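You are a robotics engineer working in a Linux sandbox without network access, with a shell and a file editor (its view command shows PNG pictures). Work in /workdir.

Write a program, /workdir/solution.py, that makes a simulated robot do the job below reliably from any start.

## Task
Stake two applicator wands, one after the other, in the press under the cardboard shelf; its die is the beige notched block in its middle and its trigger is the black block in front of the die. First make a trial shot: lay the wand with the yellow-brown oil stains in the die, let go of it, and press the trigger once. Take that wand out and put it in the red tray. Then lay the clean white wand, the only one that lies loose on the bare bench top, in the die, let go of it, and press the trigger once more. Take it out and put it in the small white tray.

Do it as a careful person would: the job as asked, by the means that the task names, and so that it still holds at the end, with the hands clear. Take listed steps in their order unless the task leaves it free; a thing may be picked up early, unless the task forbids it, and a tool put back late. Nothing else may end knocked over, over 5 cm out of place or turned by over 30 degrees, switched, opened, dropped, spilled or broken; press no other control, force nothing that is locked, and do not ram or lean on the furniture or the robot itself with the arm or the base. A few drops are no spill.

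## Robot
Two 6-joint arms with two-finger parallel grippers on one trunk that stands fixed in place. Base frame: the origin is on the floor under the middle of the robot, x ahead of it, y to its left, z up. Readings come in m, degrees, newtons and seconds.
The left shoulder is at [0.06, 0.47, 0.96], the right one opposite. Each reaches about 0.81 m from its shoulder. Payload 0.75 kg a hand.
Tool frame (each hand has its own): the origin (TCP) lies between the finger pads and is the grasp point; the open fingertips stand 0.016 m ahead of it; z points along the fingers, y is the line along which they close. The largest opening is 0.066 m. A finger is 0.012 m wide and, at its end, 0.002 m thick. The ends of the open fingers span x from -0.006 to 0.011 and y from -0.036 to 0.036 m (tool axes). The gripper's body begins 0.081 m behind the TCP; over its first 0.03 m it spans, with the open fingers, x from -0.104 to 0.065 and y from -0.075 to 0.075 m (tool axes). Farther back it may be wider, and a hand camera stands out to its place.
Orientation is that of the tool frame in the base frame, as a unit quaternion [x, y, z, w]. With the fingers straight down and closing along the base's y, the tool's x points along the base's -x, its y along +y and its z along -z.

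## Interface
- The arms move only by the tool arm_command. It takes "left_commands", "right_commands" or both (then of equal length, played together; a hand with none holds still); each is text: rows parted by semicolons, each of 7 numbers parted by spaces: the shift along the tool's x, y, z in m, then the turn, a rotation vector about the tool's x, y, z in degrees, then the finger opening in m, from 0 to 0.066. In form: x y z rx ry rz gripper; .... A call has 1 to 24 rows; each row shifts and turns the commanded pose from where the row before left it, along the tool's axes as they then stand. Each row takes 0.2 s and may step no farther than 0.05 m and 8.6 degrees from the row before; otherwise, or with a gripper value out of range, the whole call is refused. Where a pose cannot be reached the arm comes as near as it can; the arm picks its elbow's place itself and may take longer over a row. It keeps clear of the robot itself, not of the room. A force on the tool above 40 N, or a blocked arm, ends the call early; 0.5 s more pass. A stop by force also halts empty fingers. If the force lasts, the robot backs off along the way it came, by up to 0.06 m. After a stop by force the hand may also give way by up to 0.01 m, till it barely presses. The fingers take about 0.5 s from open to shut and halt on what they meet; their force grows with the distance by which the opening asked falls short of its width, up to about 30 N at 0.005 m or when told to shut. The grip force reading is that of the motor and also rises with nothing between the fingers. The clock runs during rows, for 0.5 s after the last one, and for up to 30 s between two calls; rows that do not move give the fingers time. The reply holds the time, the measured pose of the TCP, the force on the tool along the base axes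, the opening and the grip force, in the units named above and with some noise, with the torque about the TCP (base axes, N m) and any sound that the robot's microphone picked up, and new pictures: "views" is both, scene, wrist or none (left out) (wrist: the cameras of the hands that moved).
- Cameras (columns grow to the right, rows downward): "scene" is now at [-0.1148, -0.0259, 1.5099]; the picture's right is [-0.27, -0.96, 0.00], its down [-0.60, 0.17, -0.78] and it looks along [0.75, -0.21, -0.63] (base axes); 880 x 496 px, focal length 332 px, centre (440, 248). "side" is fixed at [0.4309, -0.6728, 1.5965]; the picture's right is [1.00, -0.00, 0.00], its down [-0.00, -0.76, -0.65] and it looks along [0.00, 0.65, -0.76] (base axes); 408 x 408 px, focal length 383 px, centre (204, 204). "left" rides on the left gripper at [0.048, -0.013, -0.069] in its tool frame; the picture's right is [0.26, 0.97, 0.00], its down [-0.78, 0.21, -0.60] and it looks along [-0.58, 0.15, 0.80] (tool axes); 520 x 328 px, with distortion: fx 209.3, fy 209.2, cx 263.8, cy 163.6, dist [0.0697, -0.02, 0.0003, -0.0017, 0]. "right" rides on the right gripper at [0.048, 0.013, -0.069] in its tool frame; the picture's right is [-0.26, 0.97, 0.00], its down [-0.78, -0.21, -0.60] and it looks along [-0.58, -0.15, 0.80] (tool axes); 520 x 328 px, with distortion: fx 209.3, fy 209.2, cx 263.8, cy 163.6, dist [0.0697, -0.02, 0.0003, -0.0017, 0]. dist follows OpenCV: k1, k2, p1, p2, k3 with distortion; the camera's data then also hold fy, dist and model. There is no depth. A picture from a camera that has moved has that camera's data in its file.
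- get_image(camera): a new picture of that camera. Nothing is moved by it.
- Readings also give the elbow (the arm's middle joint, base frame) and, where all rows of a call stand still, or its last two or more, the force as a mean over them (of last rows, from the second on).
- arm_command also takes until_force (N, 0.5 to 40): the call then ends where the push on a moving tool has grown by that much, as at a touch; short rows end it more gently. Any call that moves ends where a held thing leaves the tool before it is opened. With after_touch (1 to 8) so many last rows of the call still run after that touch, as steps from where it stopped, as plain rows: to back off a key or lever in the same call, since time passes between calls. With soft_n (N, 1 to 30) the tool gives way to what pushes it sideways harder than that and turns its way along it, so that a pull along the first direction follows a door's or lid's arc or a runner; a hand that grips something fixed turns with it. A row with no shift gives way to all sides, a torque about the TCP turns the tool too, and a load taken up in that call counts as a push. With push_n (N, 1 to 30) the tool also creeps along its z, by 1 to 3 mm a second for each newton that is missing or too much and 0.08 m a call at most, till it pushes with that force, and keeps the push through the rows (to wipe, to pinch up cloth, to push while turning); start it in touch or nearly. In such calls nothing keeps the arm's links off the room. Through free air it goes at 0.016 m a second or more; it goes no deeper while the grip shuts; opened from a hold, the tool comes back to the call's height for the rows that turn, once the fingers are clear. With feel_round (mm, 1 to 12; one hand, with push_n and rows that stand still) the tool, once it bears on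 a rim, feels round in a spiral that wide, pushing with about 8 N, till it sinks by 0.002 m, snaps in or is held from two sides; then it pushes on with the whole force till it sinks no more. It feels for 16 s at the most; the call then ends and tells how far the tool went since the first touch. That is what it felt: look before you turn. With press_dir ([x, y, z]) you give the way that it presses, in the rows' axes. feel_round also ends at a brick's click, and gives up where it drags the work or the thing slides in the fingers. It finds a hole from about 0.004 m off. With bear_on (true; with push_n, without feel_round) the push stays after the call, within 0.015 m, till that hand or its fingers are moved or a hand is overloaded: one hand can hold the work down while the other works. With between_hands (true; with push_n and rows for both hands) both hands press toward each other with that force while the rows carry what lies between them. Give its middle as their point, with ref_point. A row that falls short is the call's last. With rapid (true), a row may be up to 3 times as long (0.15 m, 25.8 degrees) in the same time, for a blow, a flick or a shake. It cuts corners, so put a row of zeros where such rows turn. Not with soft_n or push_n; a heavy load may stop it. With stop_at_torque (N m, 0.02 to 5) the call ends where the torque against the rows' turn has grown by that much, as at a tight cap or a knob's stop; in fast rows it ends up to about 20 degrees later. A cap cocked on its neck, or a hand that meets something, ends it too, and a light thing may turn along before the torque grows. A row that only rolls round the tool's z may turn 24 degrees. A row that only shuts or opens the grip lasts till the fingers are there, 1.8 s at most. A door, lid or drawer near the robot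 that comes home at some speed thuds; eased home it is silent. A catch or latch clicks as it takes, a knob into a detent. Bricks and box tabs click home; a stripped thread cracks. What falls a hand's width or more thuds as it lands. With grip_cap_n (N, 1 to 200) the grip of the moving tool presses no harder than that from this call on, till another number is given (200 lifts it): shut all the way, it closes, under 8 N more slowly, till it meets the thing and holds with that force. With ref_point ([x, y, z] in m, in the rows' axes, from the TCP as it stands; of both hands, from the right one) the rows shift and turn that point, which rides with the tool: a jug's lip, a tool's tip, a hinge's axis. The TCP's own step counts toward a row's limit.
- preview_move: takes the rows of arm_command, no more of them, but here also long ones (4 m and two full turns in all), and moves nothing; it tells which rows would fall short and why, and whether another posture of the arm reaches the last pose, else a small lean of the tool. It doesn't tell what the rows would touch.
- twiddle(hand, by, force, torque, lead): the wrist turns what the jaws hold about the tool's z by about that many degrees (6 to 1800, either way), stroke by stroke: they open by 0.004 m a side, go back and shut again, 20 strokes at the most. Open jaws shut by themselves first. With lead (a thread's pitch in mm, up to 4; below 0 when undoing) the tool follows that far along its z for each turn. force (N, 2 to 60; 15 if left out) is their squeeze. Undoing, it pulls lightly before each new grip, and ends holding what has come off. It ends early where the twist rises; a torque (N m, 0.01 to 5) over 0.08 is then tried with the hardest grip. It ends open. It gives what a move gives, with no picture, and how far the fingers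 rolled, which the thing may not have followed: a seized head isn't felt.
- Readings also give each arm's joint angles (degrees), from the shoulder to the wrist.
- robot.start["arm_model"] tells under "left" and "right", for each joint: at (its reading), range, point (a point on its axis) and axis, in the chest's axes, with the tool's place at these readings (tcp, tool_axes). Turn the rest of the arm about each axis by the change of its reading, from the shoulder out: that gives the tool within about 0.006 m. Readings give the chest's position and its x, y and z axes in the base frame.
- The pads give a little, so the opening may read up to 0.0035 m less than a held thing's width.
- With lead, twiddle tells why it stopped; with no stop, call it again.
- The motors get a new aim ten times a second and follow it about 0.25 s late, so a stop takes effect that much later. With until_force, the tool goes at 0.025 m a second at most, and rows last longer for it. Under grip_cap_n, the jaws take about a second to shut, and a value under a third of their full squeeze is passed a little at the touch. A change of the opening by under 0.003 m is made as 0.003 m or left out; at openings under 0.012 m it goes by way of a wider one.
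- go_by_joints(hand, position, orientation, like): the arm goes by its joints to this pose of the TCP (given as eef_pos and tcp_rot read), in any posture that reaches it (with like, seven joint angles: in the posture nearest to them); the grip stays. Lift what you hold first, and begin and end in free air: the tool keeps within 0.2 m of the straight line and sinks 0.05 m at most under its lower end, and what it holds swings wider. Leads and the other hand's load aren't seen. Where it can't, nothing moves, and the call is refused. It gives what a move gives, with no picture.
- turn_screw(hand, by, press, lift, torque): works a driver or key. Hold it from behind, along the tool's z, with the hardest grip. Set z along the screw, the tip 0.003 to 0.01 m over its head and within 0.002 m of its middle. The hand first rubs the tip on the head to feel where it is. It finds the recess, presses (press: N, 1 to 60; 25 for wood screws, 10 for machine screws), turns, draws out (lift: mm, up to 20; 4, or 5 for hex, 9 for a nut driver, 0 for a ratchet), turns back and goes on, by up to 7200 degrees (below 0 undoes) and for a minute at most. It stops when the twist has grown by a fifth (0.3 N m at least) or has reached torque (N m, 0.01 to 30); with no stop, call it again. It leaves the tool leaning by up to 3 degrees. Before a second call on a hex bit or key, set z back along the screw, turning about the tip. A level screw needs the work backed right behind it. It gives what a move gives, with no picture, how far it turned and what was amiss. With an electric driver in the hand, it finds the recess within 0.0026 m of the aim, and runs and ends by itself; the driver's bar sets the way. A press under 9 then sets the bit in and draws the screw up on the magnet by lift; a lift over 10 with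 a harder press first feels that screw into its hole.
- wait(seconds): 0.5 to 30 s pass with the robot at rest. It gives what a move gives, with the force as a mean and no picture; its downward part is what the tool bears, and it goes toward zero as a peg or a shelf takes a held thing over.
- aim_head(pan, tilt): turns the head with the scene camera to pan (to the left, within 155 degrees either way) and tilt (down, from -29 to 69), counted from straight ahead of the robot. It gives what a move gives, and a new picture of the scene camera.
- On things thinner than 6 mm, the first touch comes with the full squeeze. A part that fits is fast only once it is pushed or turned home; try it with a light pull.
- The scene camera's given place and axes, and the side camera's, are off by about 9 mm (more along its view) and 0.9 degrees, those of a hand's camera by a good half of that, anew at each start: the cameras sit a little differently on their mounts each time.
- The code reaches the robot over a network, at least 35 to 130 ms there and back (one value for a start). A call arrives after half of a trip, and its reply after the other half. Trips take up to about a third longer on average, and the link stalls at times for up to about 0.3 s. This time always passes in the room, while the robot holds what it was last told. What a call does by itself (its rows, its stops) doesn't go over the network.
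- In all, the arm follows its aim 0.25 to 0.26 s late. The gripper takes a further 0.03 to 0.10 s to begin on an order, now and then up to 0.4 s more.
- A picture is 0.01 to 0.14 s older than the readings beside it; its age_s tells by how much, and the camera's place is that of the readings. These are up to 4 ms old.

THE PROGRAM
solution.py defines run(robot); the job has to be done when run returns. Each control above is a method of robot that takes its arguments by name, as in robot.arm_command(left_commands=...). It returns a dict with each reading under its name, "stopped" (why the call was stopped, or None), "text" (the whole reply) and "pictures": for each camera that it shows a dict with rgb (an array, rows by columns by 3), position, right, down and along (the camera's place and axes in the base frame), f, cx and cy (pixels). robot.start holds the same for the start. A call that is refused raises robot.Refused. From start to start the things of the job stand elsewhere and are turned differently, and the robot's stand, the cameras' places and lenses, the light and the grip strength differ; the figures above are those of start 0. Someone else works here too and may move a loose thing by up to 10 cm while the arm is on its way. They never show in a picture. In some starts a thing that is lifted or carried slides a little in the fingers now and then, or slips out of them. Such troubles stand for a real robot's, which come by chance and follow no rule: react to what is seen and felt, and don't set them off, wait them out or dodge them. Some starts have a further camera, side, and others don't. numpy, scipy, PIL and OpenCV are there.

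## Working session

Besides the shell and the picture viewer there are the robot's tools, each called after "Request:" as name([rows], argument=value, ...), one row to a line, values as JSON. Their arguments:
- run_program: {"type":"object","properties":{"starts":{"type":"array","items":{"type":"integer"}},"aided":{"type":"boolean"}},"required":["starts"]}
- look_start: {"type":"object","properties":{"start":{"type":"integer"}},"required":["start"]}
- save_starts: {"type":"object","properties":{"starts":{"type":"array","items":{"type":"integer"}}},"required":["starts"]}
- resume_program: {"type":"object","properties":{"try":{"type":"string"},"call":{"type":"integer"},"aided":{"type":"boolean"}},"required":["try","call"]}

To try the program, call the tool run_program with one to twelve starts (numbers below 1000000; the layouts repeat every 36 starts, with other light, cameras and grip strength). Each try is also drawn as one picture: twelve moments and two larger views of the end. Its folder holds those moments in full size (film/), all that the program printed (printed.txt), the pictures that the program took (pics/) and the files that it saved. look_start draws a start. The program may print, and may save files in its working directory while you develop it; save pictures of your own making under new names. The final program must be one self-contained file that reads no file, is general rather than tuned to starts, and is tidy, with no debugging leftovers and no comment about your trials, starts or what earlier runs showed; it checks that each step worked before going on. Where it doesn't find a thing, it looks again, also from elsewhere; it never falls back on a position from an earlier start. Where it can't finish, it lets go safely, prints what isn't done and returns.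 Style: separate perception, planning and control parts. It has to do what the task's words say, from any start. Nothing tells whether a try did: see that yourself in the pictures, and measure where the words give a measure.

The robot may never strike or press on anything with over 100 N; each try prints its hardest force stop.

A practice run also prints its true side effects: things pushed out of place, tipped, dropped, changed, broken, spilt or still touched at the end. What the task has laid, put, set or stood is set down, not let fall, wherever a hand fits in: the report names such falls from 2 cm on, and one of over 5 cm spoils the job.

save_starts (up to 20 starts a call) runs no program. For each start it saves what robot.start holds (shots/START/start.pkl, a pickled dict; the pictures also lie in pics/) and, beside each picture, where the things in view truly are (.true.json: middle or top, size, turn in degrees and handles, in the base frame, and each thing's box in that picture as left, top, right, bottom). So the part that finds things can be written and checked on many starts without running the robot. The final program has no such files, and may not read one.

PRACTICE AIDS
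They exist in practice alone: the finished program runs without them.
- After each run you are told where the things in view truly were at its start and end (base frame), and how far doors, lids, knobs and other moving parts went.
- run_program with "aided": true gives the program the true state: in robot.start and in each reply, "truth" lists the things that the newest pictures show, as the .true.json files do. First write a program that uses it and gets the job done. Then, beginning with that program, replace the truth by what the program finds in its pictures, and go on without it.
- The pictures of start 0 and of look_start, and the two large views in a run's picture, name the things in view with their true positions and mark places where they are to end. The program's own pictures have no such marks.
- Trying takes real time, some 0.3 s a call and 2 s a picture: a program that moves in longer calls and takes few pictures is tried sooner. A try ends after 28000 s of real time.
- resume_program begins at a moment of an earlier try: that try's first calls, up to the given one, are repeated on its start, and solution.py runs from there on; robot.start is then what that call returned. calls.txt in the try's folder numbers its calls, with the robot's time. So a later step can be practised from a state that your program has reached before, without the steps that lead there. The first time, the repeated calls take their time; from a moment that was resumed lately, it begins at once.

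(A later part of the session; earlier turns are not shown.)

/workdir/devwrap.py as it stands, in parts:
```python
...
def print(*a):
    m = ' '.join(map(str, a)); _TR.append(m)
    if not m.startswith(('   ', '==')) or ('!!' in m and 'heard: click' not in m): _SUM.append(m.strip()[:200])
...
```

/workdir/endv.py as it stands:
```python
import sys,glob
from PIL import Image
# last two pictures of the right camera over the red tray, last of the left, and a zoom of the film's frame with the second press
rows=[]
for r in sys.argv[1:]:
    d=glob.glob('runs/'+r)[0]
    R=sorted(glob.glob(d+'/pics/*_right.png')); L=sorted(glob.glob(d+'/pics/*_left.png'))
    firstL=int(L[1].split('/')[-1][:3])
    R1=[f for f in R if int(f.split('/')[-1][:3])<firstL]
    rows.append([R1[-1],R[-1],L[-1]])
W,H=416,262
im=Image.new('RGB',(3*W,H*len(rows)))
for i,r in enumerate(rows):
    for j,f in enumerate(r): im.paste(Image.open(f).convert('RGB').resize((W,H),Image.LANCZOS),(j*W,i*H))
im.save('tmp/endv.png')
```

View /workdir/tmp/endv.png

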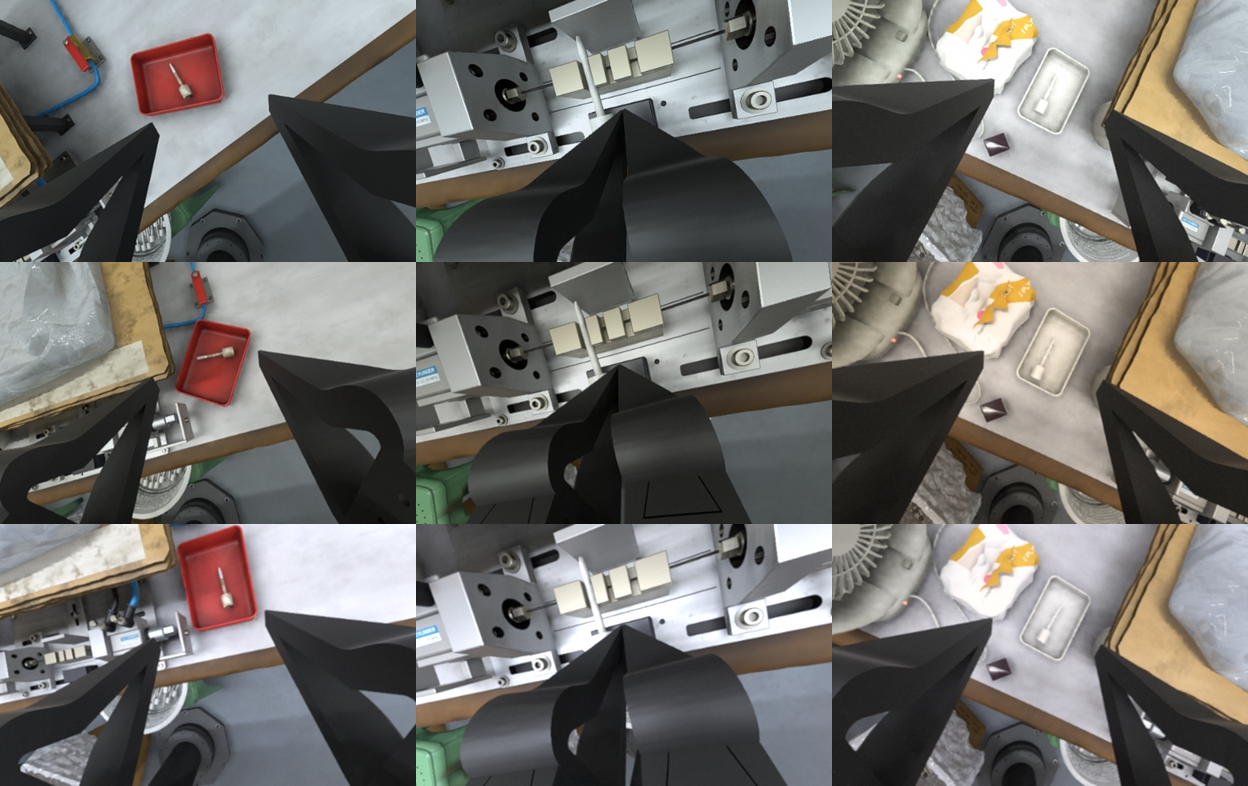

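Request:
run_program(starts=[51016,51020,51026,51030,51032,51040,51042,51045,51046,51013])

```text
start 51016: the program ran to its end; ended at 530 s after 297 calls; force stops 0; side effects: none; picture: runs/033_start51016/film.png
truly, at the start (base frame, m): oil-stained wand middle [0.465, -0.247, 0.759], turned 0.0 degrees; middle press die top [0.485, 0.057, 0.787], turned -90.0 degrees; middle press trigger middle [0.474, 0.045, 0.785], slid to -0.0 (shut 0.0, open 0.003); reject tray middle [0.584, -0.36, 0.767], turned -56.0 degrees; applicator wand middle [0.495, 0.366, 0.759], turned -71.0 degrees; weighing tray middle [0.622, 0.421, 0.76], turned 179.0 degrees; staking pin middle [0.511, -0.022, 0.796], slid to -0.0 (shut 0.0, open 0.006); flocked tip middle [0.465, -0.282, 0.759], turned 0.0 degrees; staking pin middle [0.511, 0.111, 0.796], slid to -0.0 (shut 0.0, open 0.006); flocked tip middle [0.461, 0.355, 0.759], turned -71.0 degrees; wand stem middle [0.696, 0.219, 0.905], turned 128.0 degrees; masking tape roll middle [0.604, 0.308, 0.803], turned -20.0 degrees; wand stem middle [0.708, 0.169, 0.905], turned 118.0 degrees; wand stem middle [0.694, 0.195, 0.905], turned -72.0 degrees; wand stem middle [0.696, 0.102, 0.905], turned 146.0 degrees; wide tape roll middle [0.603, 0.306, 0.772], turned -70.0 degrees
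truly, at the end (base frame, m): oil-stained wand middle [0.591, -0.357, 0.762], turned 82.0 degrees; middle press die top [0.485, 0.057, 0.787], turned -90.0 degrees; middle press trigger middle [0.474, 0.045, 0.785], slid to -0.0 (shut 0.0, open 0.003); reject tray middle [0.584, -0.36, 0.767], turned -56.0 degrees; applicator wand middle [0.608, 0.423, 0.762], turned -126.0 degrees; weighing tray middle [0.622, 0.421, 0.76], turned 179.0 degrees; square bottle cap middle [0.485, 0.477, 0.763], turned -42.0 degrees; masking tape roll middle [0.604, 0.308, 0.803], turned -20.0 degrees; wide tape roll middle [0.603, 0.306, 0.772], turned -70.0 degrees; staking pin middle [0.511, 0.111, 0.796], slid to -0.0 (shut 0.0, open 0.006); wand stem middle [0.696, 0.219, 0.905], turned 128.0 degrees; flocked tip middle [0.641, 0.413, 0.758], turned -126.0 degrees; fan head middle [0.542, 0.672, 0.878], turned to -0.0 degrees (shut 0.0, open 45.0); fan rotor middle [0.542, 0.678, 0.88], turned to 0.0 degrees (shut 0.0, open 360.0); wand stem middle [0.694, 0.195, 0.905], turned -72.0 degrees; tissue pack middle [0.617, 0.552, 0.767], turned -8.0 degrees
truly, parts that move: middle press trigger slides from 0 (shut) to 3 (open) mm: -0 at the start, -0 to 2.4 on the way, -0 at the end; staking pin slides from 0 (shut) to 6 (open) mm: -0 at the start, -0 to 4.9 on the way, -0 at the end; middle press air lever turns from 90 (shut) to 0 (open) degrees: 0 at the start, 0 to 0 on the way, 0 at the end; fan head turns from 0 (shut) to 45 (open) degrees: -0 at the start, -0 to -0 on the way, -0 at the end; fan rotor turns from 0 (shut) to 360 (open) degrees: 0 at the start, 0 to 0 on the way, 0 at the end; fan switch slides from 0 (shut) to 12 (open) mm: 0 at the start, 0 to 0 on the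 way, 0 at the end; stapler arm turns from 0 (shut) to 9 (open) degrees: -0 at the start, -0 to -0 on the way, -0 at the end
both wands are staked and in their trays

start 51020: the program ran to its end; ended at 545 s after 295 calls; force stops 0; side effects: none; picture: runs/033_start51020/film.png
truly, at the start (base frame, m): oil-stained wand middle [0.515, -0.347, 0.759], turned 0.0 degrees; middle press die top [0.535, -0.043, 0.787], turned -90.0 degrees; middle press trigger middle [0.524, -0.055, 0.785], slid to -0.0 (shut 0.0, open 0.003); reject tray middle [0.714, -0.452, 0.767], turned 142.0 degrees; applicator wand middle [0.545, 0.266, 0.759], turned -71.0 degrees; weighing tray middle [0.65, 0.335, 0.76], turned 0.0 degrees; staking pin middle [0.561, -0.122, 0.796], slid to -0.0 (shut 0.0, open 0.006)
truly, at the end (base frame, m): oil-stained wand middle [0.719, -0.445, 0.762], turned 100.0 degrees; middle press die top [0.535, -0.043, 0.787], turned -90.0 degrees; middle press trigger middle [0.524, -0.055, 0.785], slid to -0.0 (shut 0.0, open 0.003); reject tray middle [0.714, -0.452, 0.767], turned 142.0 degrees; applicator wand middle [0.629, 0.332, 0.762], turned 95.0 degrees; weighing tray middle [0.659, 0.335, 0.76], turned 0.0 degrees; square bottle cap middle [0.535, 0.377, 0.763], turned -42.0 degrees; masking tape roll middle [0.654, 0.208, 0.803], turned -20.0 degrees; wide tape roll middle [0.653, 0.206, 0.772], turned -70.0 degrees; staking pin middle [0.561, 0.011, 0.796], slid to -0.0 (shut 0.0, open 0.006); flocked tip middle [0.664, 0.332, 0.758], turned 95.0 degrees; fan head middle [0.592, 0.572, 0.878], turned to -0.0 degrees (shut 0.0, open 45.0); wand stem middle [0.746, 0.119, 0.905], turned 128.0 degrees; fan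 rotor middle [0.592, 0.578, 0.88], turned to 0.0 degrees (shut 0.0, open 360.0); tissue pack middle [0.667, 0.452, 0.767], turned -8.0 degrees; wand stem middle [0.744, 0.095, 0.905], turned -72.0 degrees
truly, parts that move: middle press trigger slides from 0 (shut) to 3 (open) mm: -0 at the start, -0 to 2.3 on the way, -0 at the end; staking pin slides from 0 (shut) to 6 (open) mm: -0 at the start, -0 to 4.9 on the way, -0 at the end; fan head turns from 0 (shut) to 45 (open) degrees: -0 at the start, -0 to -0 on the way, -0 at the end; middle press air lever turns from 90 (shut) to 0 (open) degrees: 0 at the start, 0 to 0 on the way, 0 at the end; fan switch slides from 0 (shut) to 12 (open) mm: 0 at the start, 0 to 0 on the way, 0 at the end; fan rotor turns from 0 (shut) to 360 (open) degrees: 0 at the start, 0 to 0 on the way, 0 at the end
clean wand: the wand is not where it was
both wands are staked and in their trays

start 51026: the program ran to its end; ended at 502 s after 270 calls; force stops 0; side effects: none; picture: runs/033_start51026/film.png
truly, at the start (base frame, m): oil-stained wand middle [0.465, -0.347, 0.759], turned 0.0 degrees; middle press die top [0.485, -0.043, 0.787], turned -90.0 degrees; middle press trigger middle [0.474, -0.055, 0.785], slid to -0.0 (shut 0.0, open 0.003); reject tray middle [0.623, -0.435, 0.767], turned 64.0 degrees; applicator wand middle [0.495, 0.266, 0.759], turned -71.0 degrees; weighing tray middle [0.618, 0.326, 0.76], turned 174.0 degrees; flocked tip middle [0.461, 0.255, 0.759], turned -71.0 degrees; masking tape roll middle [0.604, 0.208, 0.803], turned -20.0 degrees; staking pin middle [0.511, -0.122, 0.796], slid to -0.0 (shut 0.0, open 0.006); wand stem middle [0.696, 0.119, 0.905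], turned 128.0 degrees; wide tape roll middle [0.603, 0.206, 0.772], turned -70.0 degrees; wand stem middle [0.708, 0.069, 0.905], turned 118.0 degrees; wand stem middle [0.696, 0.002, 0.905], turned 146.0 degrees; wand stem middle [0.694, 0.095, 0.905], turned -72.0 degrees; square bottle cap middle [0.485, 0.377, 0.763], turned -42.0 degrees; wand stem middle [0.721, 0.001, 0.905], turned 178.0 degrees
truly, at the end (base frame, m): oil-stained wand middle [0.612, -0.431, 0.762], turned 87.0 degrees; middle press die top [0.485, -0.043, 0.787], turned -90.0 degrees; middle press trigger middle [0.474, -0.055, 0.785], slid to -0.0 (shut 0.0, open 0.003); reject tray middle [0.623, -0.435, 0.767], turned 64.0 degrees; applicator wand middle [0.603, 0.3, 0.763], turned -97.0 degrees; weighing tray middle [0.618, 0.326, 0.76], turned 174.0 degrees; square bottle cap middle [0.485, 0.377, 0.763], turned -42.0 degrees; masking tape roll middle [0.604, 0.208, 0.803], turned -20.0 degrees; wide tape roll middle [0.603, 0.206, 0.772], turned -70.0 degrees; staking pin middle [0.511, 0.011, 0.796], slid to -0.0 (shut 0.0, open 0.006); flocked tip middle [0.637, 0.295, 0.763], turned -97.0 degrees; wand stem middle [0.696, 0.119, 0.905], turned 128.0 degrees; fan head middle [0.542, 0.572, 0.878], turned to -0.0 degrees (shut 0.0, open 45.0); fan rotor middle [0.542, 0.578, 0.88], turned to 0.0 degrees (shut 0.0, open 360.0); tissue pack middle [0.617, 0.452, 0.767], turned -8.0 degrees; wand stem middle [0.694, 0.095, 0.905], turned -72.0 degrees
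truly, parts that move: middle press trigger slides from 0 (shut) to 3 (open) mm: -0 at the start, -0 to 2.2 on the way, -0 at the end; staking pin slides from 0 (shut) to 6 (open) mm: -0 at the start, -0 to 4.9 on the way, -0 at the end; fan head turns from 0 (shut) to 45 (open) degrees: -0 at the start, -0 to -0 on the way, -0 at the end; fan rotor turns from 0 (shut) to 360 (open) degrees: 0 at the start, 0 to 0 on the way, 0 at the end; middle press air lever turns from 90 (shut) to 0 (open) degrees: 0 at the start, 0 to 0 on the way, 0 at the end; fan switch slides from 0 (shut) to 12 (open) mm: 0 at the start, 0 to 0 on the way, 0 at the end
both wands are staked and in their trays

start 51030: the program ran to its end; ended at 528 s after 272 calls; force stops 0; side effects: none; picture: runs/033_start51030/film.png
truly, at the start (base frame, m): oil-stained wand middle [0.465, -0.297, 0.759], turned 0.0 degrees; middle press die top [0.485, 0.007, 0.787], turned -90.0 degrees; middle press trigger middle [0.474, -0.005, 0.785], slid to -0.0 (shut 0.0, open 0.003); reject tray middle [0.569, -0.415, 0.767], turned -70.0 degrees; applicator wand middle [0.495, 0.316, 0.759], turned -71.0 degrees; weighing tray middle [0.6, 0.372, 0.76], turned -179.0 degrees; staking pin middle [0.511, -0.072, 0.796], slid to -0.0 (shut 0.0, open 0.006); staking pin middle [0.511, 0.061, 0.796], slid to -0.0 (shut 0.0, open 0.006); flocked tip middle [0.465, -0.332, 0.759], turned 0.0 degrees; wand stem middle [0.696, 0.052, 0.905], turned 146.0 degrees; flocked tip middle [0.461, 0.305, 0.759], turned -71.0 degrees; wand stem middle [0.721, 0.051, 0.905], turned 178.0 degrees
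truly, at the end (base frame, m): middle press die top [0.485, 0.007, 0.787], turned -90.0 degrees; middle press trigger middle [0.474, -0.005, 0.785], slid to -0.0 (shut 0.0, open 0.003); reject tray middle [0.569, -0.415, 0.767], turned -70.0 degrees; applicator wand middle [0.582, 0.369, 0.763], turned 71.0 degrees; weighing tray middle [0.6, 0.372, 0.76], turned -179.0 degrees; square bottle cap middle [0.485, 0.427, 0.763], turned -42.0 degrees; masking tape roll middle [0.604, 0.258, 0.803], turned -20.0 degrees; wide tape roll middle [0.603, 0.256, 0.772], turned -70.0 degrees; staking pin middle [0.511, 0.061, 0.796], slid to -0.0 (shut 0.0, open 0.006); flocked tip middle [0.615, 0.357, 0.763], turned 72.0 degrees; wand stem middle [0.696, 0.169, 0.905], turned 128.0 degrees; fan head middle [0.542, 0.622, 0.878], turned to -0.0 degrees (shut 0.0, open 45.0); tissue pack middle [0.617, 0.502, 0.767], turned -8.0 degrees; wand stem middle [0.694, 0.145, 0.905], turned -72.0 degrees; wand stem middle [0.708, 0.119, 0.905], turned 118.0 degrees; fan switch middle [0.56, 0.598, 0.773], slid to 0.0 (shut 0.0, open 0.012)
truly, parts that move: middle press trigger slides from 0 (shut) to 3 (open) mm: -0 at the start, -0 to 2.9 on the way, -0 at the end; staking pin slides from 0 (shut) to 6 (open) mm: -0 at the start, -0 to 4.9 on the way, -0 at the end; fan head turns from 0 (shut) to 45 (open) degrees: -0 at the start, -0 to -0 on the way, -0 at the end; fan rotor turns from 0 (shut) to 360 (open) degrees: 0 at the start, 0 to 0 on the way, 0 at the end; middle press air lever turns from 90 (shut) to 0 (open) degrees: 0 at the start, 0 to 0 on the way, 0 at the end; fan switch slides from 0 (shut) to 12 (open) mm: 0 at the start, 0 to 0 on the way, 0 at the end
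both wands are staked and in their trays

start 51032: the program ran to its end; ended at 491 s after 270 calls; force stops 0; side effects: none; picture: runs/033_start51032/film.png
truly, at the start (base frame, m): oil-stained wand middle [0.515, -0.347, 0.759], turned 0.0 degrees; middle press die top [0.535, -0.043, 0.787], turned -90.0 degrees; middle press trigger middle [0.524, -0.055, 0.785], slid to -0.0 (shut 0.0, open 0.003); reject tray middle [0.672, -0.481, 0.767], turned 8.0 degrees; applicator wand middle [0.544, 0.266, 0.759], turned -71.0 degrees; weighing tray middle [0.65, 0.335, 0.76], turned 0.0 degrees; staking pin middle [0.561, 0.011, 0.796], slid to -0.0 (shut 0.0, open 0.006); staking pin middle [0.561, -0.122, 0.796], slid to -0.0 (shut 0.0, open 0.006); masking tape roll middle [0.654, 0.208, 0.803], turned -20.0 degrees; wand stem middle [0.746, 0.119, 0.905], turned 128.0 degrees; wide tape roll middle [0.653, 0.206, 0.772], turned -70.0 degrees; wand stem middle [0.758, 0.07, 0.905], turned 118.0 degrees; wand stem middle [0.746, 0.002, 0.905], turned 146.0 degrees; square bottle cap middle [0.535, 0.377, 0.763], turned -42.0 degrees; wand stem middle [0.744, 0.095, 0.905], turned -72.0 degrees
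truly, at the end (base frame, m): oil-stained wand middle [0.678, -0.498, 0.762], turned 106.0 degrees; middle press die top [0.535, -0.043, 0.787], turned -90.0 degrees; middle press trigger middle [0.524, -0.055, 0.785], slid to -0.0 (shut 0.0, open 0.003); reject tray middle [0.672, -0.481, 0.767], turned 8.0 degrees; applicator wand middle [0.633, 0.346, 0.763], turned 90.0 degrees; weighing tray middle [0.65, 0.335, 0.76], turned 0.0 degrees; square bottle cap middle [0.535, 0.377, 0.763], turned -42.0 degrees; masking tape roll middle [0.654, 0.208, 0.803], turned -20.0 degrees; wide tape roll middle [0.653, 0.206, 0.772], turned -70.0 degrees; staking pin middle [0.561, 0.011, 0.796], slid to -0.0 (shut 0.0, open 0.006); flocked tip middle [0.668, 0.346, 0.763], turned 90.0 degrees; wand stem middle [0.746, 0.119, 0.905], turned 128.0 degrees; fan head middle [0.592, 0.572, 0.878], turned to -0.0 degrees (shut 0.0, open 45.0); tissue pack middle [0.667, 0.452, 0.767], turned -8.0 degrees; wand stem middle [0.744, 0.095, 0.905], turned -72.0 degrees; wand stem middle [0.758, 0.07, 0.905], turned 118.0 degrees
truly, parts that move: middle press trigger slides from 0 (shut) to 3 (open) mm: -0 at the start, -0 to 1.9 on the way, -0 at the end; staking pin slides from 0 (shut) to 6 (open) mm: -0 at the start, -0 to 4.9 on the way, -0 at the end; fan head turns from 0 (shut) to 45 (open) degrees: -0 at the start, -0 to -0 on the way, -0 at the end; fan rotor turns from 0 (shut) to 360 (open) degrees: 0 at the start, 0 to 0 on the way, 0 at the end; middle press air lever turns from 90 (shut) to 0 (open) degrees: 0 at the start, 0 to 0 on the way, 0 at the end; fan switch slides from 0 (shut) to 12 (open) mm: 0 at the start, 0 to 0 on the way, 0 at the end
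both wands are staked and in their trays

start 51040: the program ran to its end; ended at 548 s after 281 calls; force stops 0; side effects: none; picture: runs/033_start51040/film.png
truly, at the start (base frame, m): oil-stained wand middle [0.465, -0.297, 0.759], turned 0.0 degrees; middle press die top [0.485, 0.007, 0.787], turned -90.0 degrees; middle press trigger middle [0.474, -0.005, 0.785], slid to -0.0 (shut 0.0, open 0.003); reject tray middle [0.574, -0.428, 0.767], turned 9.0 degrees; applicator wand middle [0.495, 0.316, 0.759], turned -71.0 degrees; weighing tray middle [0.652, 0.375, 0.76], turned -6.0 degrees; staking pin middle [0.511, -0.072, 0.796], slid to -0.0 (shut 0.0, open 0.006); flocked tip middle [0.461, 0.305, 0.759], turned -71.0 degrees; wand stem middle [0.696, 0.169, 0.905], turned 128.0 degrees; masking tape roll middle [0.604, 0.258, 0.803], turned -20.0 degrees; wand stem middle [0.708, 0.119, 0.905], turned 118.0 degrees; wand stem middle [0.694, 0.145, 0.905], turned -72.0 degrees; wide tape roll middle [0.603, 0.256, 0.772], turned -70.0 degrees; wand stem middle [0.696, 0.052, 0.905], turned 146.0 degrees; square bottle cap middle [0.485, 0.427, 0.763], turned -42.0 degrees
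truly, at the end (base frame, m): oil-stained wand middle [0.558, -0.426, 0.763], turned 89.0 degrees; middle press die top [0.485, 0.007, 0.787], turned -90.0 degrees; middle press trigger middle [0.474, -0.005, 0.785], slid to -0.0 (shut 0.0, open 0.003); reject tray middle [0.574, -0.428, 0.767], turned 9.0 degrees; applicator wand middle [0.641, 0.363, 0.763], turned 96.0 degrees; weighing tray middle [0.652, 0.375, 0.76], turned -6.0 degrees; square bottle cap middle [0.485, 0.427, 0.763], turned -42.0 degrees; masking tape roll middle [0.604, 0.258, 0.803], turned -20.0 degrees; wide tape roll middle [0.603, 0.256, 0.772], turned -70.0 degrees; staking pin middle [0.511, 0.061, 0.796], slid to -0.0 (shut 0.0, open 0.006); wand stem middle [0.696, 0.169, 0.905], turned 128.0 degrees; fan head middle [0.542, 0.622, 0.878], turned to -0.0 degrees (shut 0.0, open 45.0); fan rotor middle [0.542, 0.628, 0.88], turned to 0.0 degrees (shut 0.0, open 360.0); tissue pack middle [0.617, 0.502, 0.767], turned -8.0 degrees; wand stem middle [0.694, 0.145, 0.905], turned -72.0 degrees; flocked tip middle [0.675, 0.367, 0.763], turned 95.0 degrees
truly, parts that move: middle press trigger slides from 0 (shut) to 3 (open) mm: -0 at the start, -0 to 2.1 on the way, -0 at the end; staking pin slides from 0 (shut) to 6 (open) mm: -0 at the start, -0 to 4.9 on the way, -0 at the end; fan head turns from 0 (shut) to 45 (open) degrees: -0 at the start, -0 to -0 on the way, -0 at the end; fan rotor turns from 0 (shut) to 360 (open) degrees: 0 at the start, 0 to 0 on the way, 0 at the end; middle press air lever turns from 90 (shut) to 0 (open) degrees: 0 at the start, 0 to 0 on the way, 0 at the end; fan switch slides from 0 (shut) to 12 (open) mm: 0 at the start, 0 to 0 on the way,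 0 at the end; stapler arm turns from 0 (shut) to 9 (open) degrees: -0 at the start, -0 to -0 on the way, -0 at the end
both wands are staked and in their trays

start 51042: the program ran to its end; ended at 550 s after 285 calls; force stops 0; side effects: none; picture: runs/033_start51042/film.png
truly, at the start (base frame, m): oil-stained wand middle [0.515, -0.347, 0.759], turned 0.0 degrees; middle press die top [0.535, -0.043, 0.787], turned -90.0 degrees; middle press trigger middle [0.524, -0.055, 0.785], slid to -0.0 (shut 0.0, open 0.003); reject tray middle [0.619, -0.45, 0.767], turned 80.0 degrees; applicator wand middle [0.545, 0.266, 0.759], turned -71.0 degrees; weighing tray middle [0.65, 0.335, 0.76], turned 0.0 degrees; flocked tip middle [0.511, 0.255, 0.759], turned -71.0 degrees; staking pin middle [0.561, -0.122, 0.796], slid to -0.0 (shut 0.0, open 0.006); masking tape roll middle [0.654, 0.208, 0.803], turned -20.0 degrees; square bottle cap middle [0.535, 0.377, 0.763], turned -42.0 degrees; wand stem middle [0.746, 0.119, 0.905], turned 128.0 degrees; wide tape roll middle [0.653, 0.206, 0.772], turned -70.0 degrees
truly, at the end (base frame, m): oil-stained wand middle [0.614, -0.442, 0.763], turned 50.0 degrees; middle press die top [0.535, -0.043, 0.787], turned -90.0 degrees; middle press trigger middle [0.524, -0.055, 0.785], slid to -0.0 (shut 0.0, open 0.003); reject tray middle [0.619, -0.45, 0.767], turned 80.0 degrees; applicator wand middle [0.645, 0.305, 0.763], turned 79.0 degrees; weighing tray middle [0.655, 0.305, 0.76], turned 0.0 degrees; square bottle cap middle [0.535, 0.377, 0.763], turned -42.0 degrees; masking tape roll middle [0.654, 0.208, 0.803], turned -20.0 degrees; wide tape roll middle [0.653, 0.206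, 0.772], turned -70.0 degrees; staking pin middle [0.561, 0.011, 0.796], slid to -0.0 (shut 0.0, open 0.006); flocked tip middle [0.68, 0.299, 0.763], turned 79.0 degrees; fan head middle [0.592, 0.572, 0.878], turned to -0.0 degrees (shut 0.0, open 45.0); wand stem middle [0.746, 0.119, 0.905], turned 128.0 degrees; fan rotor middle [0.592, 0.578, 0.88], turned to 0.0 degrees (shut 0.0, open 360.0); tissue pack middle [0.667, 0.452, 0.767], turned -8.0 degrees; wand stem middle [0.744, 0.095, 0.905], turned -72.0 degrees
truly, parts that move: middle press trigger slides from 0 (shut) to 3 (open) mm: -0 at the start, -0 to 2.5 on the way, -0 at the end; staking pin slides from 0 (shut) to 6 (open) mm: -0 at the start, -0 to 4.9 on the way, -0 at the end; fan head turns from 0 (shut) to 45 (open) degrees: -0 at the start, -0 to -0 on the way, -0 at the end; fan rotor turns from 0 (shut) to 360 (open) degrees: 0 at the start, 0 to 0 on the way, 0 at the end; middle press air lever turns from 90 (shut) to 0 (open) degrees: 0 at the start, 0 to 0 on the way, 0 at the end; fan switch slides from 0 (shut) to 12 (open) mm: 0 at the start, 0 to 0 on the way, 0 at the end
both wands are staked and in their trays

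start 51045: the program ran to its end; ended at 533 s after 287 calls; force stops 0; side effects: none; picture: runs/033_start51045/film.png
truly, at the start (base frame, m): oil-stained wand middle [0.465, -0.247, 0.759], turned 0.0 degrees; middle press die top [0.485, 0.057, 0.787], turned -90.0 degrees; middle press trigger middle [0.474, 0.045, 0.785], slid to -0.0 (shut 0.0, open 0.003); reject tray middle [0.625, -0.29, 0.767], turned -167.0 degrees; applicator wand middle [0.495, 0.366, 0.759], turned -71.0 degrees; weighing tray middle [0.6, 0.435, 0.76], turned 0.0 degrees; staking pin middle [0.511, -0.022, 0.796], slid to -0.0 (shut 0.0, open 0.006); flocked tip middle [0.461, 0.355, 0.759], turned -71.0 degrees; wand stem middle [0.696, 0.219, 0.905], turned 128.0 degrees; masking tape roll middle [0.604, 0.308, 0.803], turned -20.0 degrees; wand stem middle [0.708, 0.169, 0.905], turned 118.0 degrees; wand stem middle [0.694, 0.195, 0.905], turned -72.0 degrees; wide tape roll middle [0.603, 0.306, 0.772], turned -70.0 degrees; wand stem middle [0.696, 0.102, 0.905], turned 146.0 degrees; square bottle cap middle [0.485, 0.477, 0.763], turned -42.0 degrees; wand stem middle [0.721, 0.101, 0.905], turned 178.0 degrees
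truly, at the end (base frame, m): oil-stained wand middle [0.631, -0.308, 0.763], turned 93.0 degrees; middle press die top [0.485, 0.057, 0.787], turned -90.0 degrees; middle press trigger middle [0.474, 0.045, 0.785], slid to -0.0 (shut 0.0, open 0.003); reject tray middle [0.625, -0.29, 0.767], turned -167.0 degrees; applicator wand middle [0.586, 0.43, 0.763], turned 70.0 degrees; weighing tray middle [0.6, 0.435, 0.76], turned 0.0 degrees; square bottle cap middle [0.485, 0.477, 0.763], turned -42.0 degrees; masking tape roll middle [0.604, 0.308, 0.803], turned -20.0 degrees; wide tape roll middle [0.603, 0.306, 0.772], turned -70.0 degrees; staking pin middle [0.511, 0.111, 0.796], slid to -0.0 (shut 0.0, open 0.006); flocked tip middle [0.619, 0.418, 0.763], turned 70.0 degrees; wand stem middle [0.696, 0.219, 0.905], turned 128.0 degrees; fan head middle [0.542, 0.672, 0.878], turned to -0.0 degrees (shut 0.0, open 45.0); fan rotor middle [0.542, 0.678, 0.88], turned to 0.0 degrees (shut 0.0, open 360.0); wand stem middle [0.694, 0.195, 0.905], turned -72.0 degrees; tissue pack middle [0.617, 0.552, 0.767], turned -8.0 degrees
truly, parts that move: middle press trigger slides from 0 (shut) to 3 (open) mm: -0 at the start, -0 to 2.2 on the way, -0 at the end; staking pin slides from 0 (shut) to 6 (open) mm: -0 at the start, -0 to 4.9 on the way, -0 at the end; fan head turns from 0 (shut) to 45 (open) degrees: -0 at the start, -0 to -0 on the way, -0 at the end; fan rotor turns from 0 (shut) to 360 (open) degrees: 0 at the start, 0 to 0 on the way, 0 at the end; middle press air lever turns from 90 (shut) to 0 (open) degrees: 0 at the start, 0 to 0 on the way, 0 at the end; fan switch slides from 0 (shut) to 12 (open) mm: 0 at the start, 0 to 0 on the way, 0 at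 the end
both wands are staked and in their trays

start 51046: the program ran to its end; ended at 563 s after 297 calls; force stops 0; side effects: none; picture: runs/033_start51046/film.png
truly, at the start (base frame, m): oil-stained wand middle [0.465, -0.347, 0.759], turned 0.0 degrees; middle press die top [0.485, -0.043, 0.787], turned -90.0 degrees; middle press trigger middle [0.474, -0.055, 0.785], slid to -0.0 (shut 0.0, open 0.003); reject tray middle [0.607, -0.369, 0.767], turned 119.0 degrees; applicator wand middle [0.495, 0.266, 0.759], turned -71.0 degrees; weighing tray middle [0.618, 0.334, 0.76], turned 3.0 degrees; staking pin middle [0.511, 0.011, 0.796], slid to -0.0 (shut 0.0, open 0.006); staking pin middle [0.511, -0.122, 0.796], slid to -0.0 (shut 0.0, open 0.006); masking tape roll middle [0.604, 0.208, 0.803], turned -20.0 degrees; wide tape roll middle [0.603, 0.206, 0.772], turned -70.0 degrees; wand stem middle [0.696, 0.119, 0.905], turned 128.0 degrees; wand stem middle [0.708, 0.069, 0.905], turned 118.0 degrees; wand stem middle [0.696, 0.002, 0.905], turned 146.0 degrees; wand stem middle [0.694, 0.095, 0.905], turned -72.0 degrees; square bottle cap middle [0.485, 0.377, 0.763], turned -42.0 degrees; wand stem middle [0.721, 0.001, 0.905], turned 178.0 degrees
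truly, at the end (base frame, m): oil-stained wand middle [0.614, -0.365, 0.762], turned -163.0 degrees; middle press die top [0.485, -0.043, 0.787], turned -90.0 degrees; middle press trigger middle [0.474, -0.055, 0.785], slid to -0.0 (shut 0.0, open 0.003); reject tray middle [0.607, -0.369, 0.767], turned 119.0 degrees; applicator wand middle [0.608, 0.335, 0.763], turned 74.0 degrees; weighing tray middle [0.618, 0.334, 0.76], turned 3.0 degrees; square bottle cap middle [0.485, 0.377, 0.763], turned -42.0 degrees; masking tape roll middle [0.604, 0.208, 0.803], turned -20.0 degrees; staking pin middle [0.511, -0.122, 0.796], slid to -0.0 (shut 0.0, open 0.006); wide tape roll middle [0.603, 0.206, 0.772], turned -70.0 degrees; staking pin middle [0.511, 0.011, 0.796], slid to -0.0 (shut 0.0, open 0.006); fan head middle [0.542, 0.572, 0.878], turned to -0.0 degrees (shut 0.0, open 45.0); wand stem middle [0.696, 0.119, 0.905], turned 128.0 degrees; flocked tip middle [0.641, 0.326, 0.763], turned 73.0 degrees; tissue pack middle [0.617, 0.452, 0.767], turned -8.0 degrees; wand stem middle [0.694, 0.095, 0.905], turned -72.0 degrees
truly, parts that move: middle press trigger slides from 0 (shut) to 3 (open) mm: -0 at the start, -0 to 2.6 on the way, -0 at the end; staking pin slides from 0 (shut) to 6 (open) mm: -0 at the start, -0 to 4.9 on the way, -0 at the end; fan head turns from 0 (shut) to 45 (open) degrees: -0 at the start, -0 to -0 on the way, -0 at the end; fan rotor turns from 0 (shut) to 360 (open) degrees: 0 at the start, 0 to 0 on the way, 0 at the end; middle press air lever turns from 90 (shut) to 0 (open) degrees: 0 at the start, 0 to 0 on the way, 0 at the end; stapler arm turns from 0 (shut) to 9 (open) degrees: -0 at the start, -0 to -0 on the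 way, -0 at the end; fan switch slides from 0 (shut) to 12 (open) mm: 0 at the start, 0 to 0 on the way, 0 at the end
both wands are staked and in their trays

start 51013: the program ran to its end; ended at 515 s after 278 calls; force stops 0; side effects: none; picture: runs/033_start51013/film.png
truly, at the start (base frame, m): oil-stained wand middle [0.465, -0.347, 0.759], turned 0.0 degrees; middle press die top [0.485, -0.043, 0.787], turned -90.0 degrees; middle press trigger middle [0.474, -0.055, 0.785], slid to -0.0 (shut 0.0, open 0.003); reject tray middle [0.658, -0.48, 0.767], turned -9.0 degrees; applicator wand middle [0.495, 0.266, 0.759], turned -71.0 degrees; weighing tray middle [0.6, 0.335, 0.76], turned 0.0 degrees; staking pin middle [0.511, 0.011, 0.796], slid to -0.0 (shut 0.0, open 0.006); flocked tip middle [0.461, 0.255, 0.759], turned -71.0 degrees; staking pin middle [0.511, -0.122, 0.796], slid to -0.0 (shut 0.0, open 0.006); flocked tip middle [0.465, -0.382, 0.759], turned 0.0 degrees; masking tape roll middle [0.604, 0.208, 0.803], turned -20.0 degrees; wand stem middle [0.696, 0.119, 0.905], turned 128.0 degrees; wide tape roll middle [0.603, 0.206, 0.772], turned -70.0 degrees; wand stem middle [0.708, 0.069, 0.905], turned 118.0 degrees; square bottle cap middle [0.485, 0.377, 0.763], turned -42.0 degrees; wand stem middle [0.694, 0.095, 0.905], turned -72.0 degrees
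truly, at the end (base frame, m): middle press die top [0.485, -0.043, 0.787], turned -90.0 degrees; middle press trigger middle [0.474, -0.055, 0.785], slid to -0.0 (shut 0.0, open 0.003); reject tray middle [0.658, -0.48, 0.767], turned -9.0 degrees; applicator wand middle [0.581, 0.302, 0.763], turned 71.0 degrees; weighing tray middle [0.6, 0.304, 0.76], turned 0.0 degrees; square bottle cap middle [0.485, 0.377, 0.763], turned -42.0 degrees; masking tape roll middle [0.604, 0.208, 0.803], turned -20.0 degrees; staking pin middle [0.511, -0.122, 0.796], slid to -0.0 (shut 0.0, open 0.006); wide tape roll middle [0.603, 0.206, 0.772], turned -70.0 degrees; staking pin middle [0.511, 0.011, 0.796], slid to -0.0 (shut 0.0, open 0.006); flocked tip middle [0.614, 0.29, 0.763], turned 72.0 degrees; fan head middle [0.542, 0.572, 0.878], turned to -0.0 degrees (shut 0.0, open 45.0); wand stem middle [0.696, 0.119, 0.905], turned 128.0 degrees; fan rotor middle [0.542, 0.578, 0.88], turned to 0.0 degrees (shut 0.0, open 360.0); tissue pack middle [0.617, 0.452, 0.767], turned -8.0 degrees; wand stem middle [0.694, 0.095, 0.905], turned -72.0 degrees
truly, parts that move: middle press trigger slides from 0 (shut) to 3 (open) mm: -0 at the start, -0 to 2.8 on the way, -0 at the end; staking pin slides from 0 (shut) to 6 (open) mm: -0 at the start, -0 to 5.1 on the way, -0 at the end; fan head turns from 0 (shut) to 45 (open) degrees: -0 at the start, -0 to -0 on the way, -0 at the end; fan rotor turns from 0 (shut) to 360 (open) degrees: 0 at the start, 0 to 0 on the way, 0 at the end; middle press air lever turns from 90 (shut) to 0 (open) degrees: 0 at the start, 0 to 0 on the way, 0 at the end; fan switch slides from 0 (shut) to 12 (open) mm: 0 at the start, 0 to 0 on the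 way, 0 at the end
both wands are staked and in their trays
```

```bash
cd /workdir && python endv.py 033_start51030 033_start51013 033_start51020 033_start51042; for r in 51020 51042 51013; do ls runs/033_start$r/pics/*_left.png | sed 's/.*\///; s/_left.png//' | tr '\n' ' '; echo; done
```

```text
000 176 178 180 183 185 190 192 196 200 207 209 214 216 219 222 228 233 246 248 252 255 259 264 267 269 273 276 281 308 311 315 318 322 324 326 327 337 339 
000 181 183 185 188 190 193 195 198 204 207 212 228 230 233 237 241 246 249 251 255 258 263 292 296 300 303 308 310 315 324 329 
000 175 177 179 182 184 188 190 193 197 200 205 219 221 224 228 232 237 239 241 245 248 253 281 285 289 292 298 300 306 316 321 
```

View /workdir/tmp/endv.png

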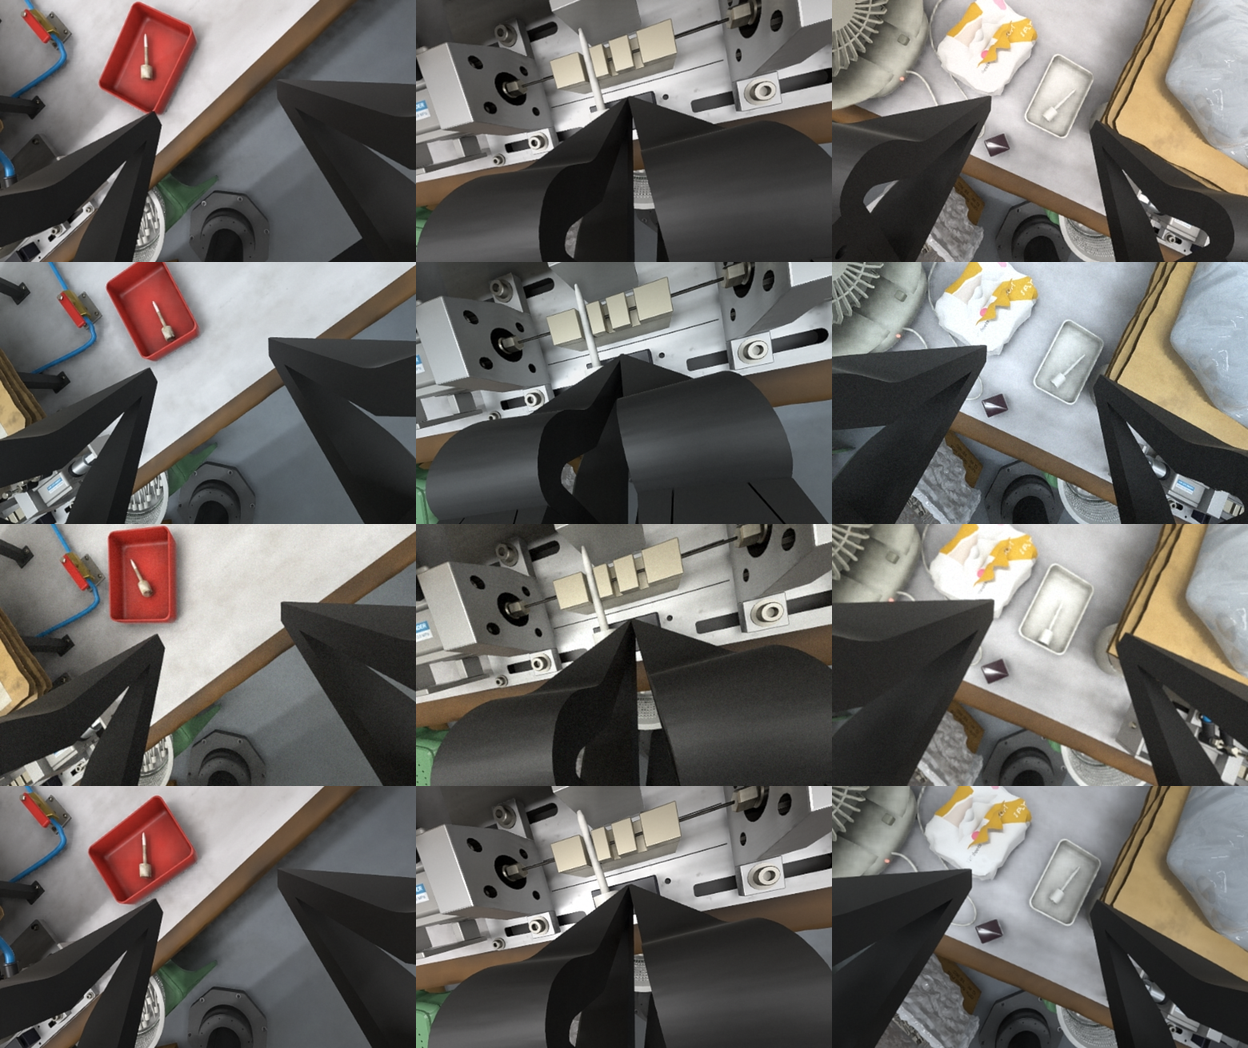

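```bash
cd /workdir && cat > seq.py <<'E'
import sys,glob
from PIL import Image,ImageDraw
# seq.py run side n,n,n ...
items=[]
for a in sys.argv[1:]:
    r,side,ns=a.split(':')
    d=glob.glob('runs/'+r)[0]
    items+=[(r[-5:]+' '+n,f'{d}/pics/{int(n):03d}_{side}.png') for n in ns.split(',')]
W,H=390,246;C=4
im=Image.new('RGB',(C*W,H*((len(items)+C-1)//C)))
for i,(n,f) in enumerate(items):
    p=Image.open(f).convert('RGB').resize((W,H),Image.LANCZOS); ImageDraw.Draw(p).text((4,4),n,fill=(255,0,0))
    im.paste(p,(i%C*W,i//C*H))
im.save('tmp/seq.png')
E
python seq.py 033_start51020:left:190,192,196,200,207,209,214,216,324,326,327,337 033_start51042:left:188,310,315,324
```

```text
(no output)
```

View /workdir/tmp/seq.png

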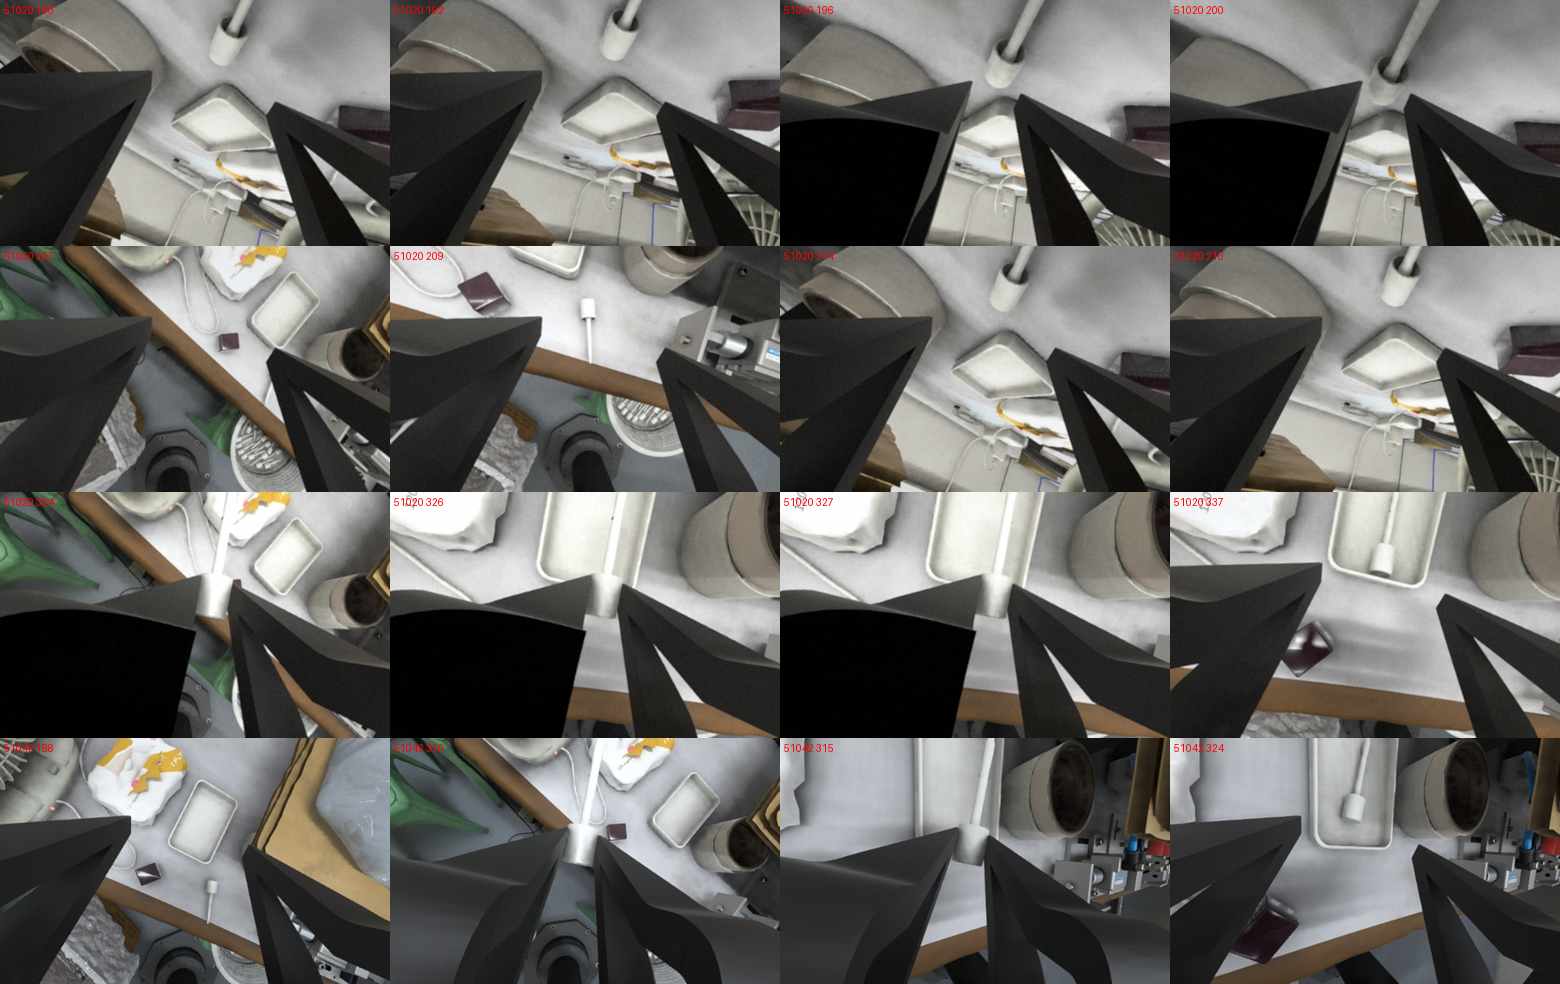

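```bash
cd /workdir && cp solution.py final_w10.py && tail -22 runs/033_start51020/calls.txt && cat runs/033_start51020/pics/326_left.json | head -c 600; echo; cat > solution.py <<'E'
def run(robot):
    r = robot.arm_command(left_commands="0 0 0 0 0 0 %f" % (0.0 if robot.start["left_opening"] < 0.022 else robot.start["left_opening"]), views="both")
    for t in r.get("truth", []):
        if "tray" in t.get("name", ""):
            print({k: v for k, v in t.items() if k in ("name", "middle")})
    print(r["left_eef_pos"])
E
```

```text
274 502.9 s arm_command
275 505.1 s arm_command
276 506.4 s arm_command
277 508.2 s arm_command
278 511.0 s arm_command
279 516.6 s arm_command
280 517.4 s arm_command
281 521.5 s arm_command
282 522.4 s arm_command
283 523.2 s arm_command
284 525.3 s arm_command
285 526.5 s arm_command
286 527.8 s arm_command
287 529.0 s arm_command
288 531.3 s arm_command
289 532.5 s arm_command
290 534.4 s arm_command
291 536.0 s arm_command
292 536.7 s arm_command
293 540.1 s arm_command
294 540.8 s arm_command
295 545.2 s arm_command
{"position": [0.5707, 0.3474, 0.9072], "right": [0.1682, -0.9709, 0.1702], "down": [-0.9857, -0.163, 0.0441], "along": [-0.0151, -0.1751, -0.9845], "f": 209.3, "cx": 263.8, "cy": 163.6, "fy": 209.2, "dist": [0.0697, -0.02, 0.0003, -0.0017, 0], "model": "radial", "age_s": 0.039}
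```

Request:
resume_program(try="033_start51020", call=283, aided=true)

```text
start 51020: the program ran to its end; ended at 524 s after 1 calls; force stops 0; side effects: wand is still touched; wand does not stay where it was left; picture: runs/034_start51020/film.png
truly, at the start (base frame, m): oil-stained wand middle [0.515, -0.347, 0.759], turned 0.0 degrees; middle press die top [0.535, -0.043, 0.787], turned -90.0 degrees; middle press trigger middle [0.524, -0.055, 0.785], slid to -0.0 (shut 0.0, open 0.003); reject tray middle [0.714, -0.452, 0.767], turned 142.0 degrees; applicator wand middle [0.545, 0.266, 0.759], turned -71.0 degrees; weighing tray middle [0.65, 0.335, 0.76], turned 0.0 degrees; staking pin middle [0.561, -0.122, 0.796], slid to -0.0 (shut 0.0, open 0.006)
truly, at the end (base frame, m): oil-stained wand middle [0.719, -0.445, 0.762], turned 100.0 degrees; middle press die top [0.535, -0.043, 0.787], turned -90.0 degrees; middle press trigger middle [0.524, -0.055, 0.785], slid to -0.0 (shut 0.0, open 0.003); reject tray middle [0.714, -0.452, 0.767], turned 142.0 degrees; applicator wand middle [0.596, 0.33, 0.809], turned 91.0 degrees; weighing tray middle [0.65, 0.335, 0.76], turned 0.0 degrees; flocked tip middle [0.631, 0.331, 0.809], turned 91.0 degrees; square bottle cap middle [0.535, 0.377, 0.763], turned -42.0 degrees; masking tape roll middle [0.654, 0.208, 0.803], turned -20.0 degrees; wide tape roll middle [0.653, 0.206, 0.772], turned -70.0 degrees; tissue pack middle [0.667, 0.452, 0.767], turned -8.0 degrees; fan cord middle [0.696, 0.505, 0.768]; desk fan middle [0.592, 0.572, 0.82], turned -90.0 degrees; fan head middle [0.592, 0.572, 0.878], turned to -0.0 degrees (shut 0.0, open 45.0); fan rotor middle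 [0.592, 0.578, 0.88], turned to 0.0 degrees (shut 0.0, open 360.0); wand stem middle [0.746, 0.119, 0.905], turned 128.0 degrees
truly, parts that move: middle press trigger slides from 0 (shut) to 3 (open) mm: -0 at the start, -0 to 2.3 on the way, -0 at the end; staking pin slides from 0 (shut) to 6 (open) mm: -0 at the start, -0 to 4.9 on the way, -0 at the end; fan head turns from 0 (shut) to 45 (open) degrees: -0 at the start, -0 to -0 on the way, -0 at the end; middle press air lever turns from 90 (shut) to 0 (open) degrees: 0 at the start, 0 to 0 on the way, 0 at the end; stapler arm turns from 0 (shut) to 9 (open) degrees: -0 at the start, -0 to -0 on the way, -0 at the end; fan rotor turns from 0 (shut) to 360 (open) degrees: 0 at the start, 0 to 0 on the way, 0 at the end
{'name': 'reject tray'}
{'name': 'weighing tray'}
[0.5713, 0.332, 0.8229]
```

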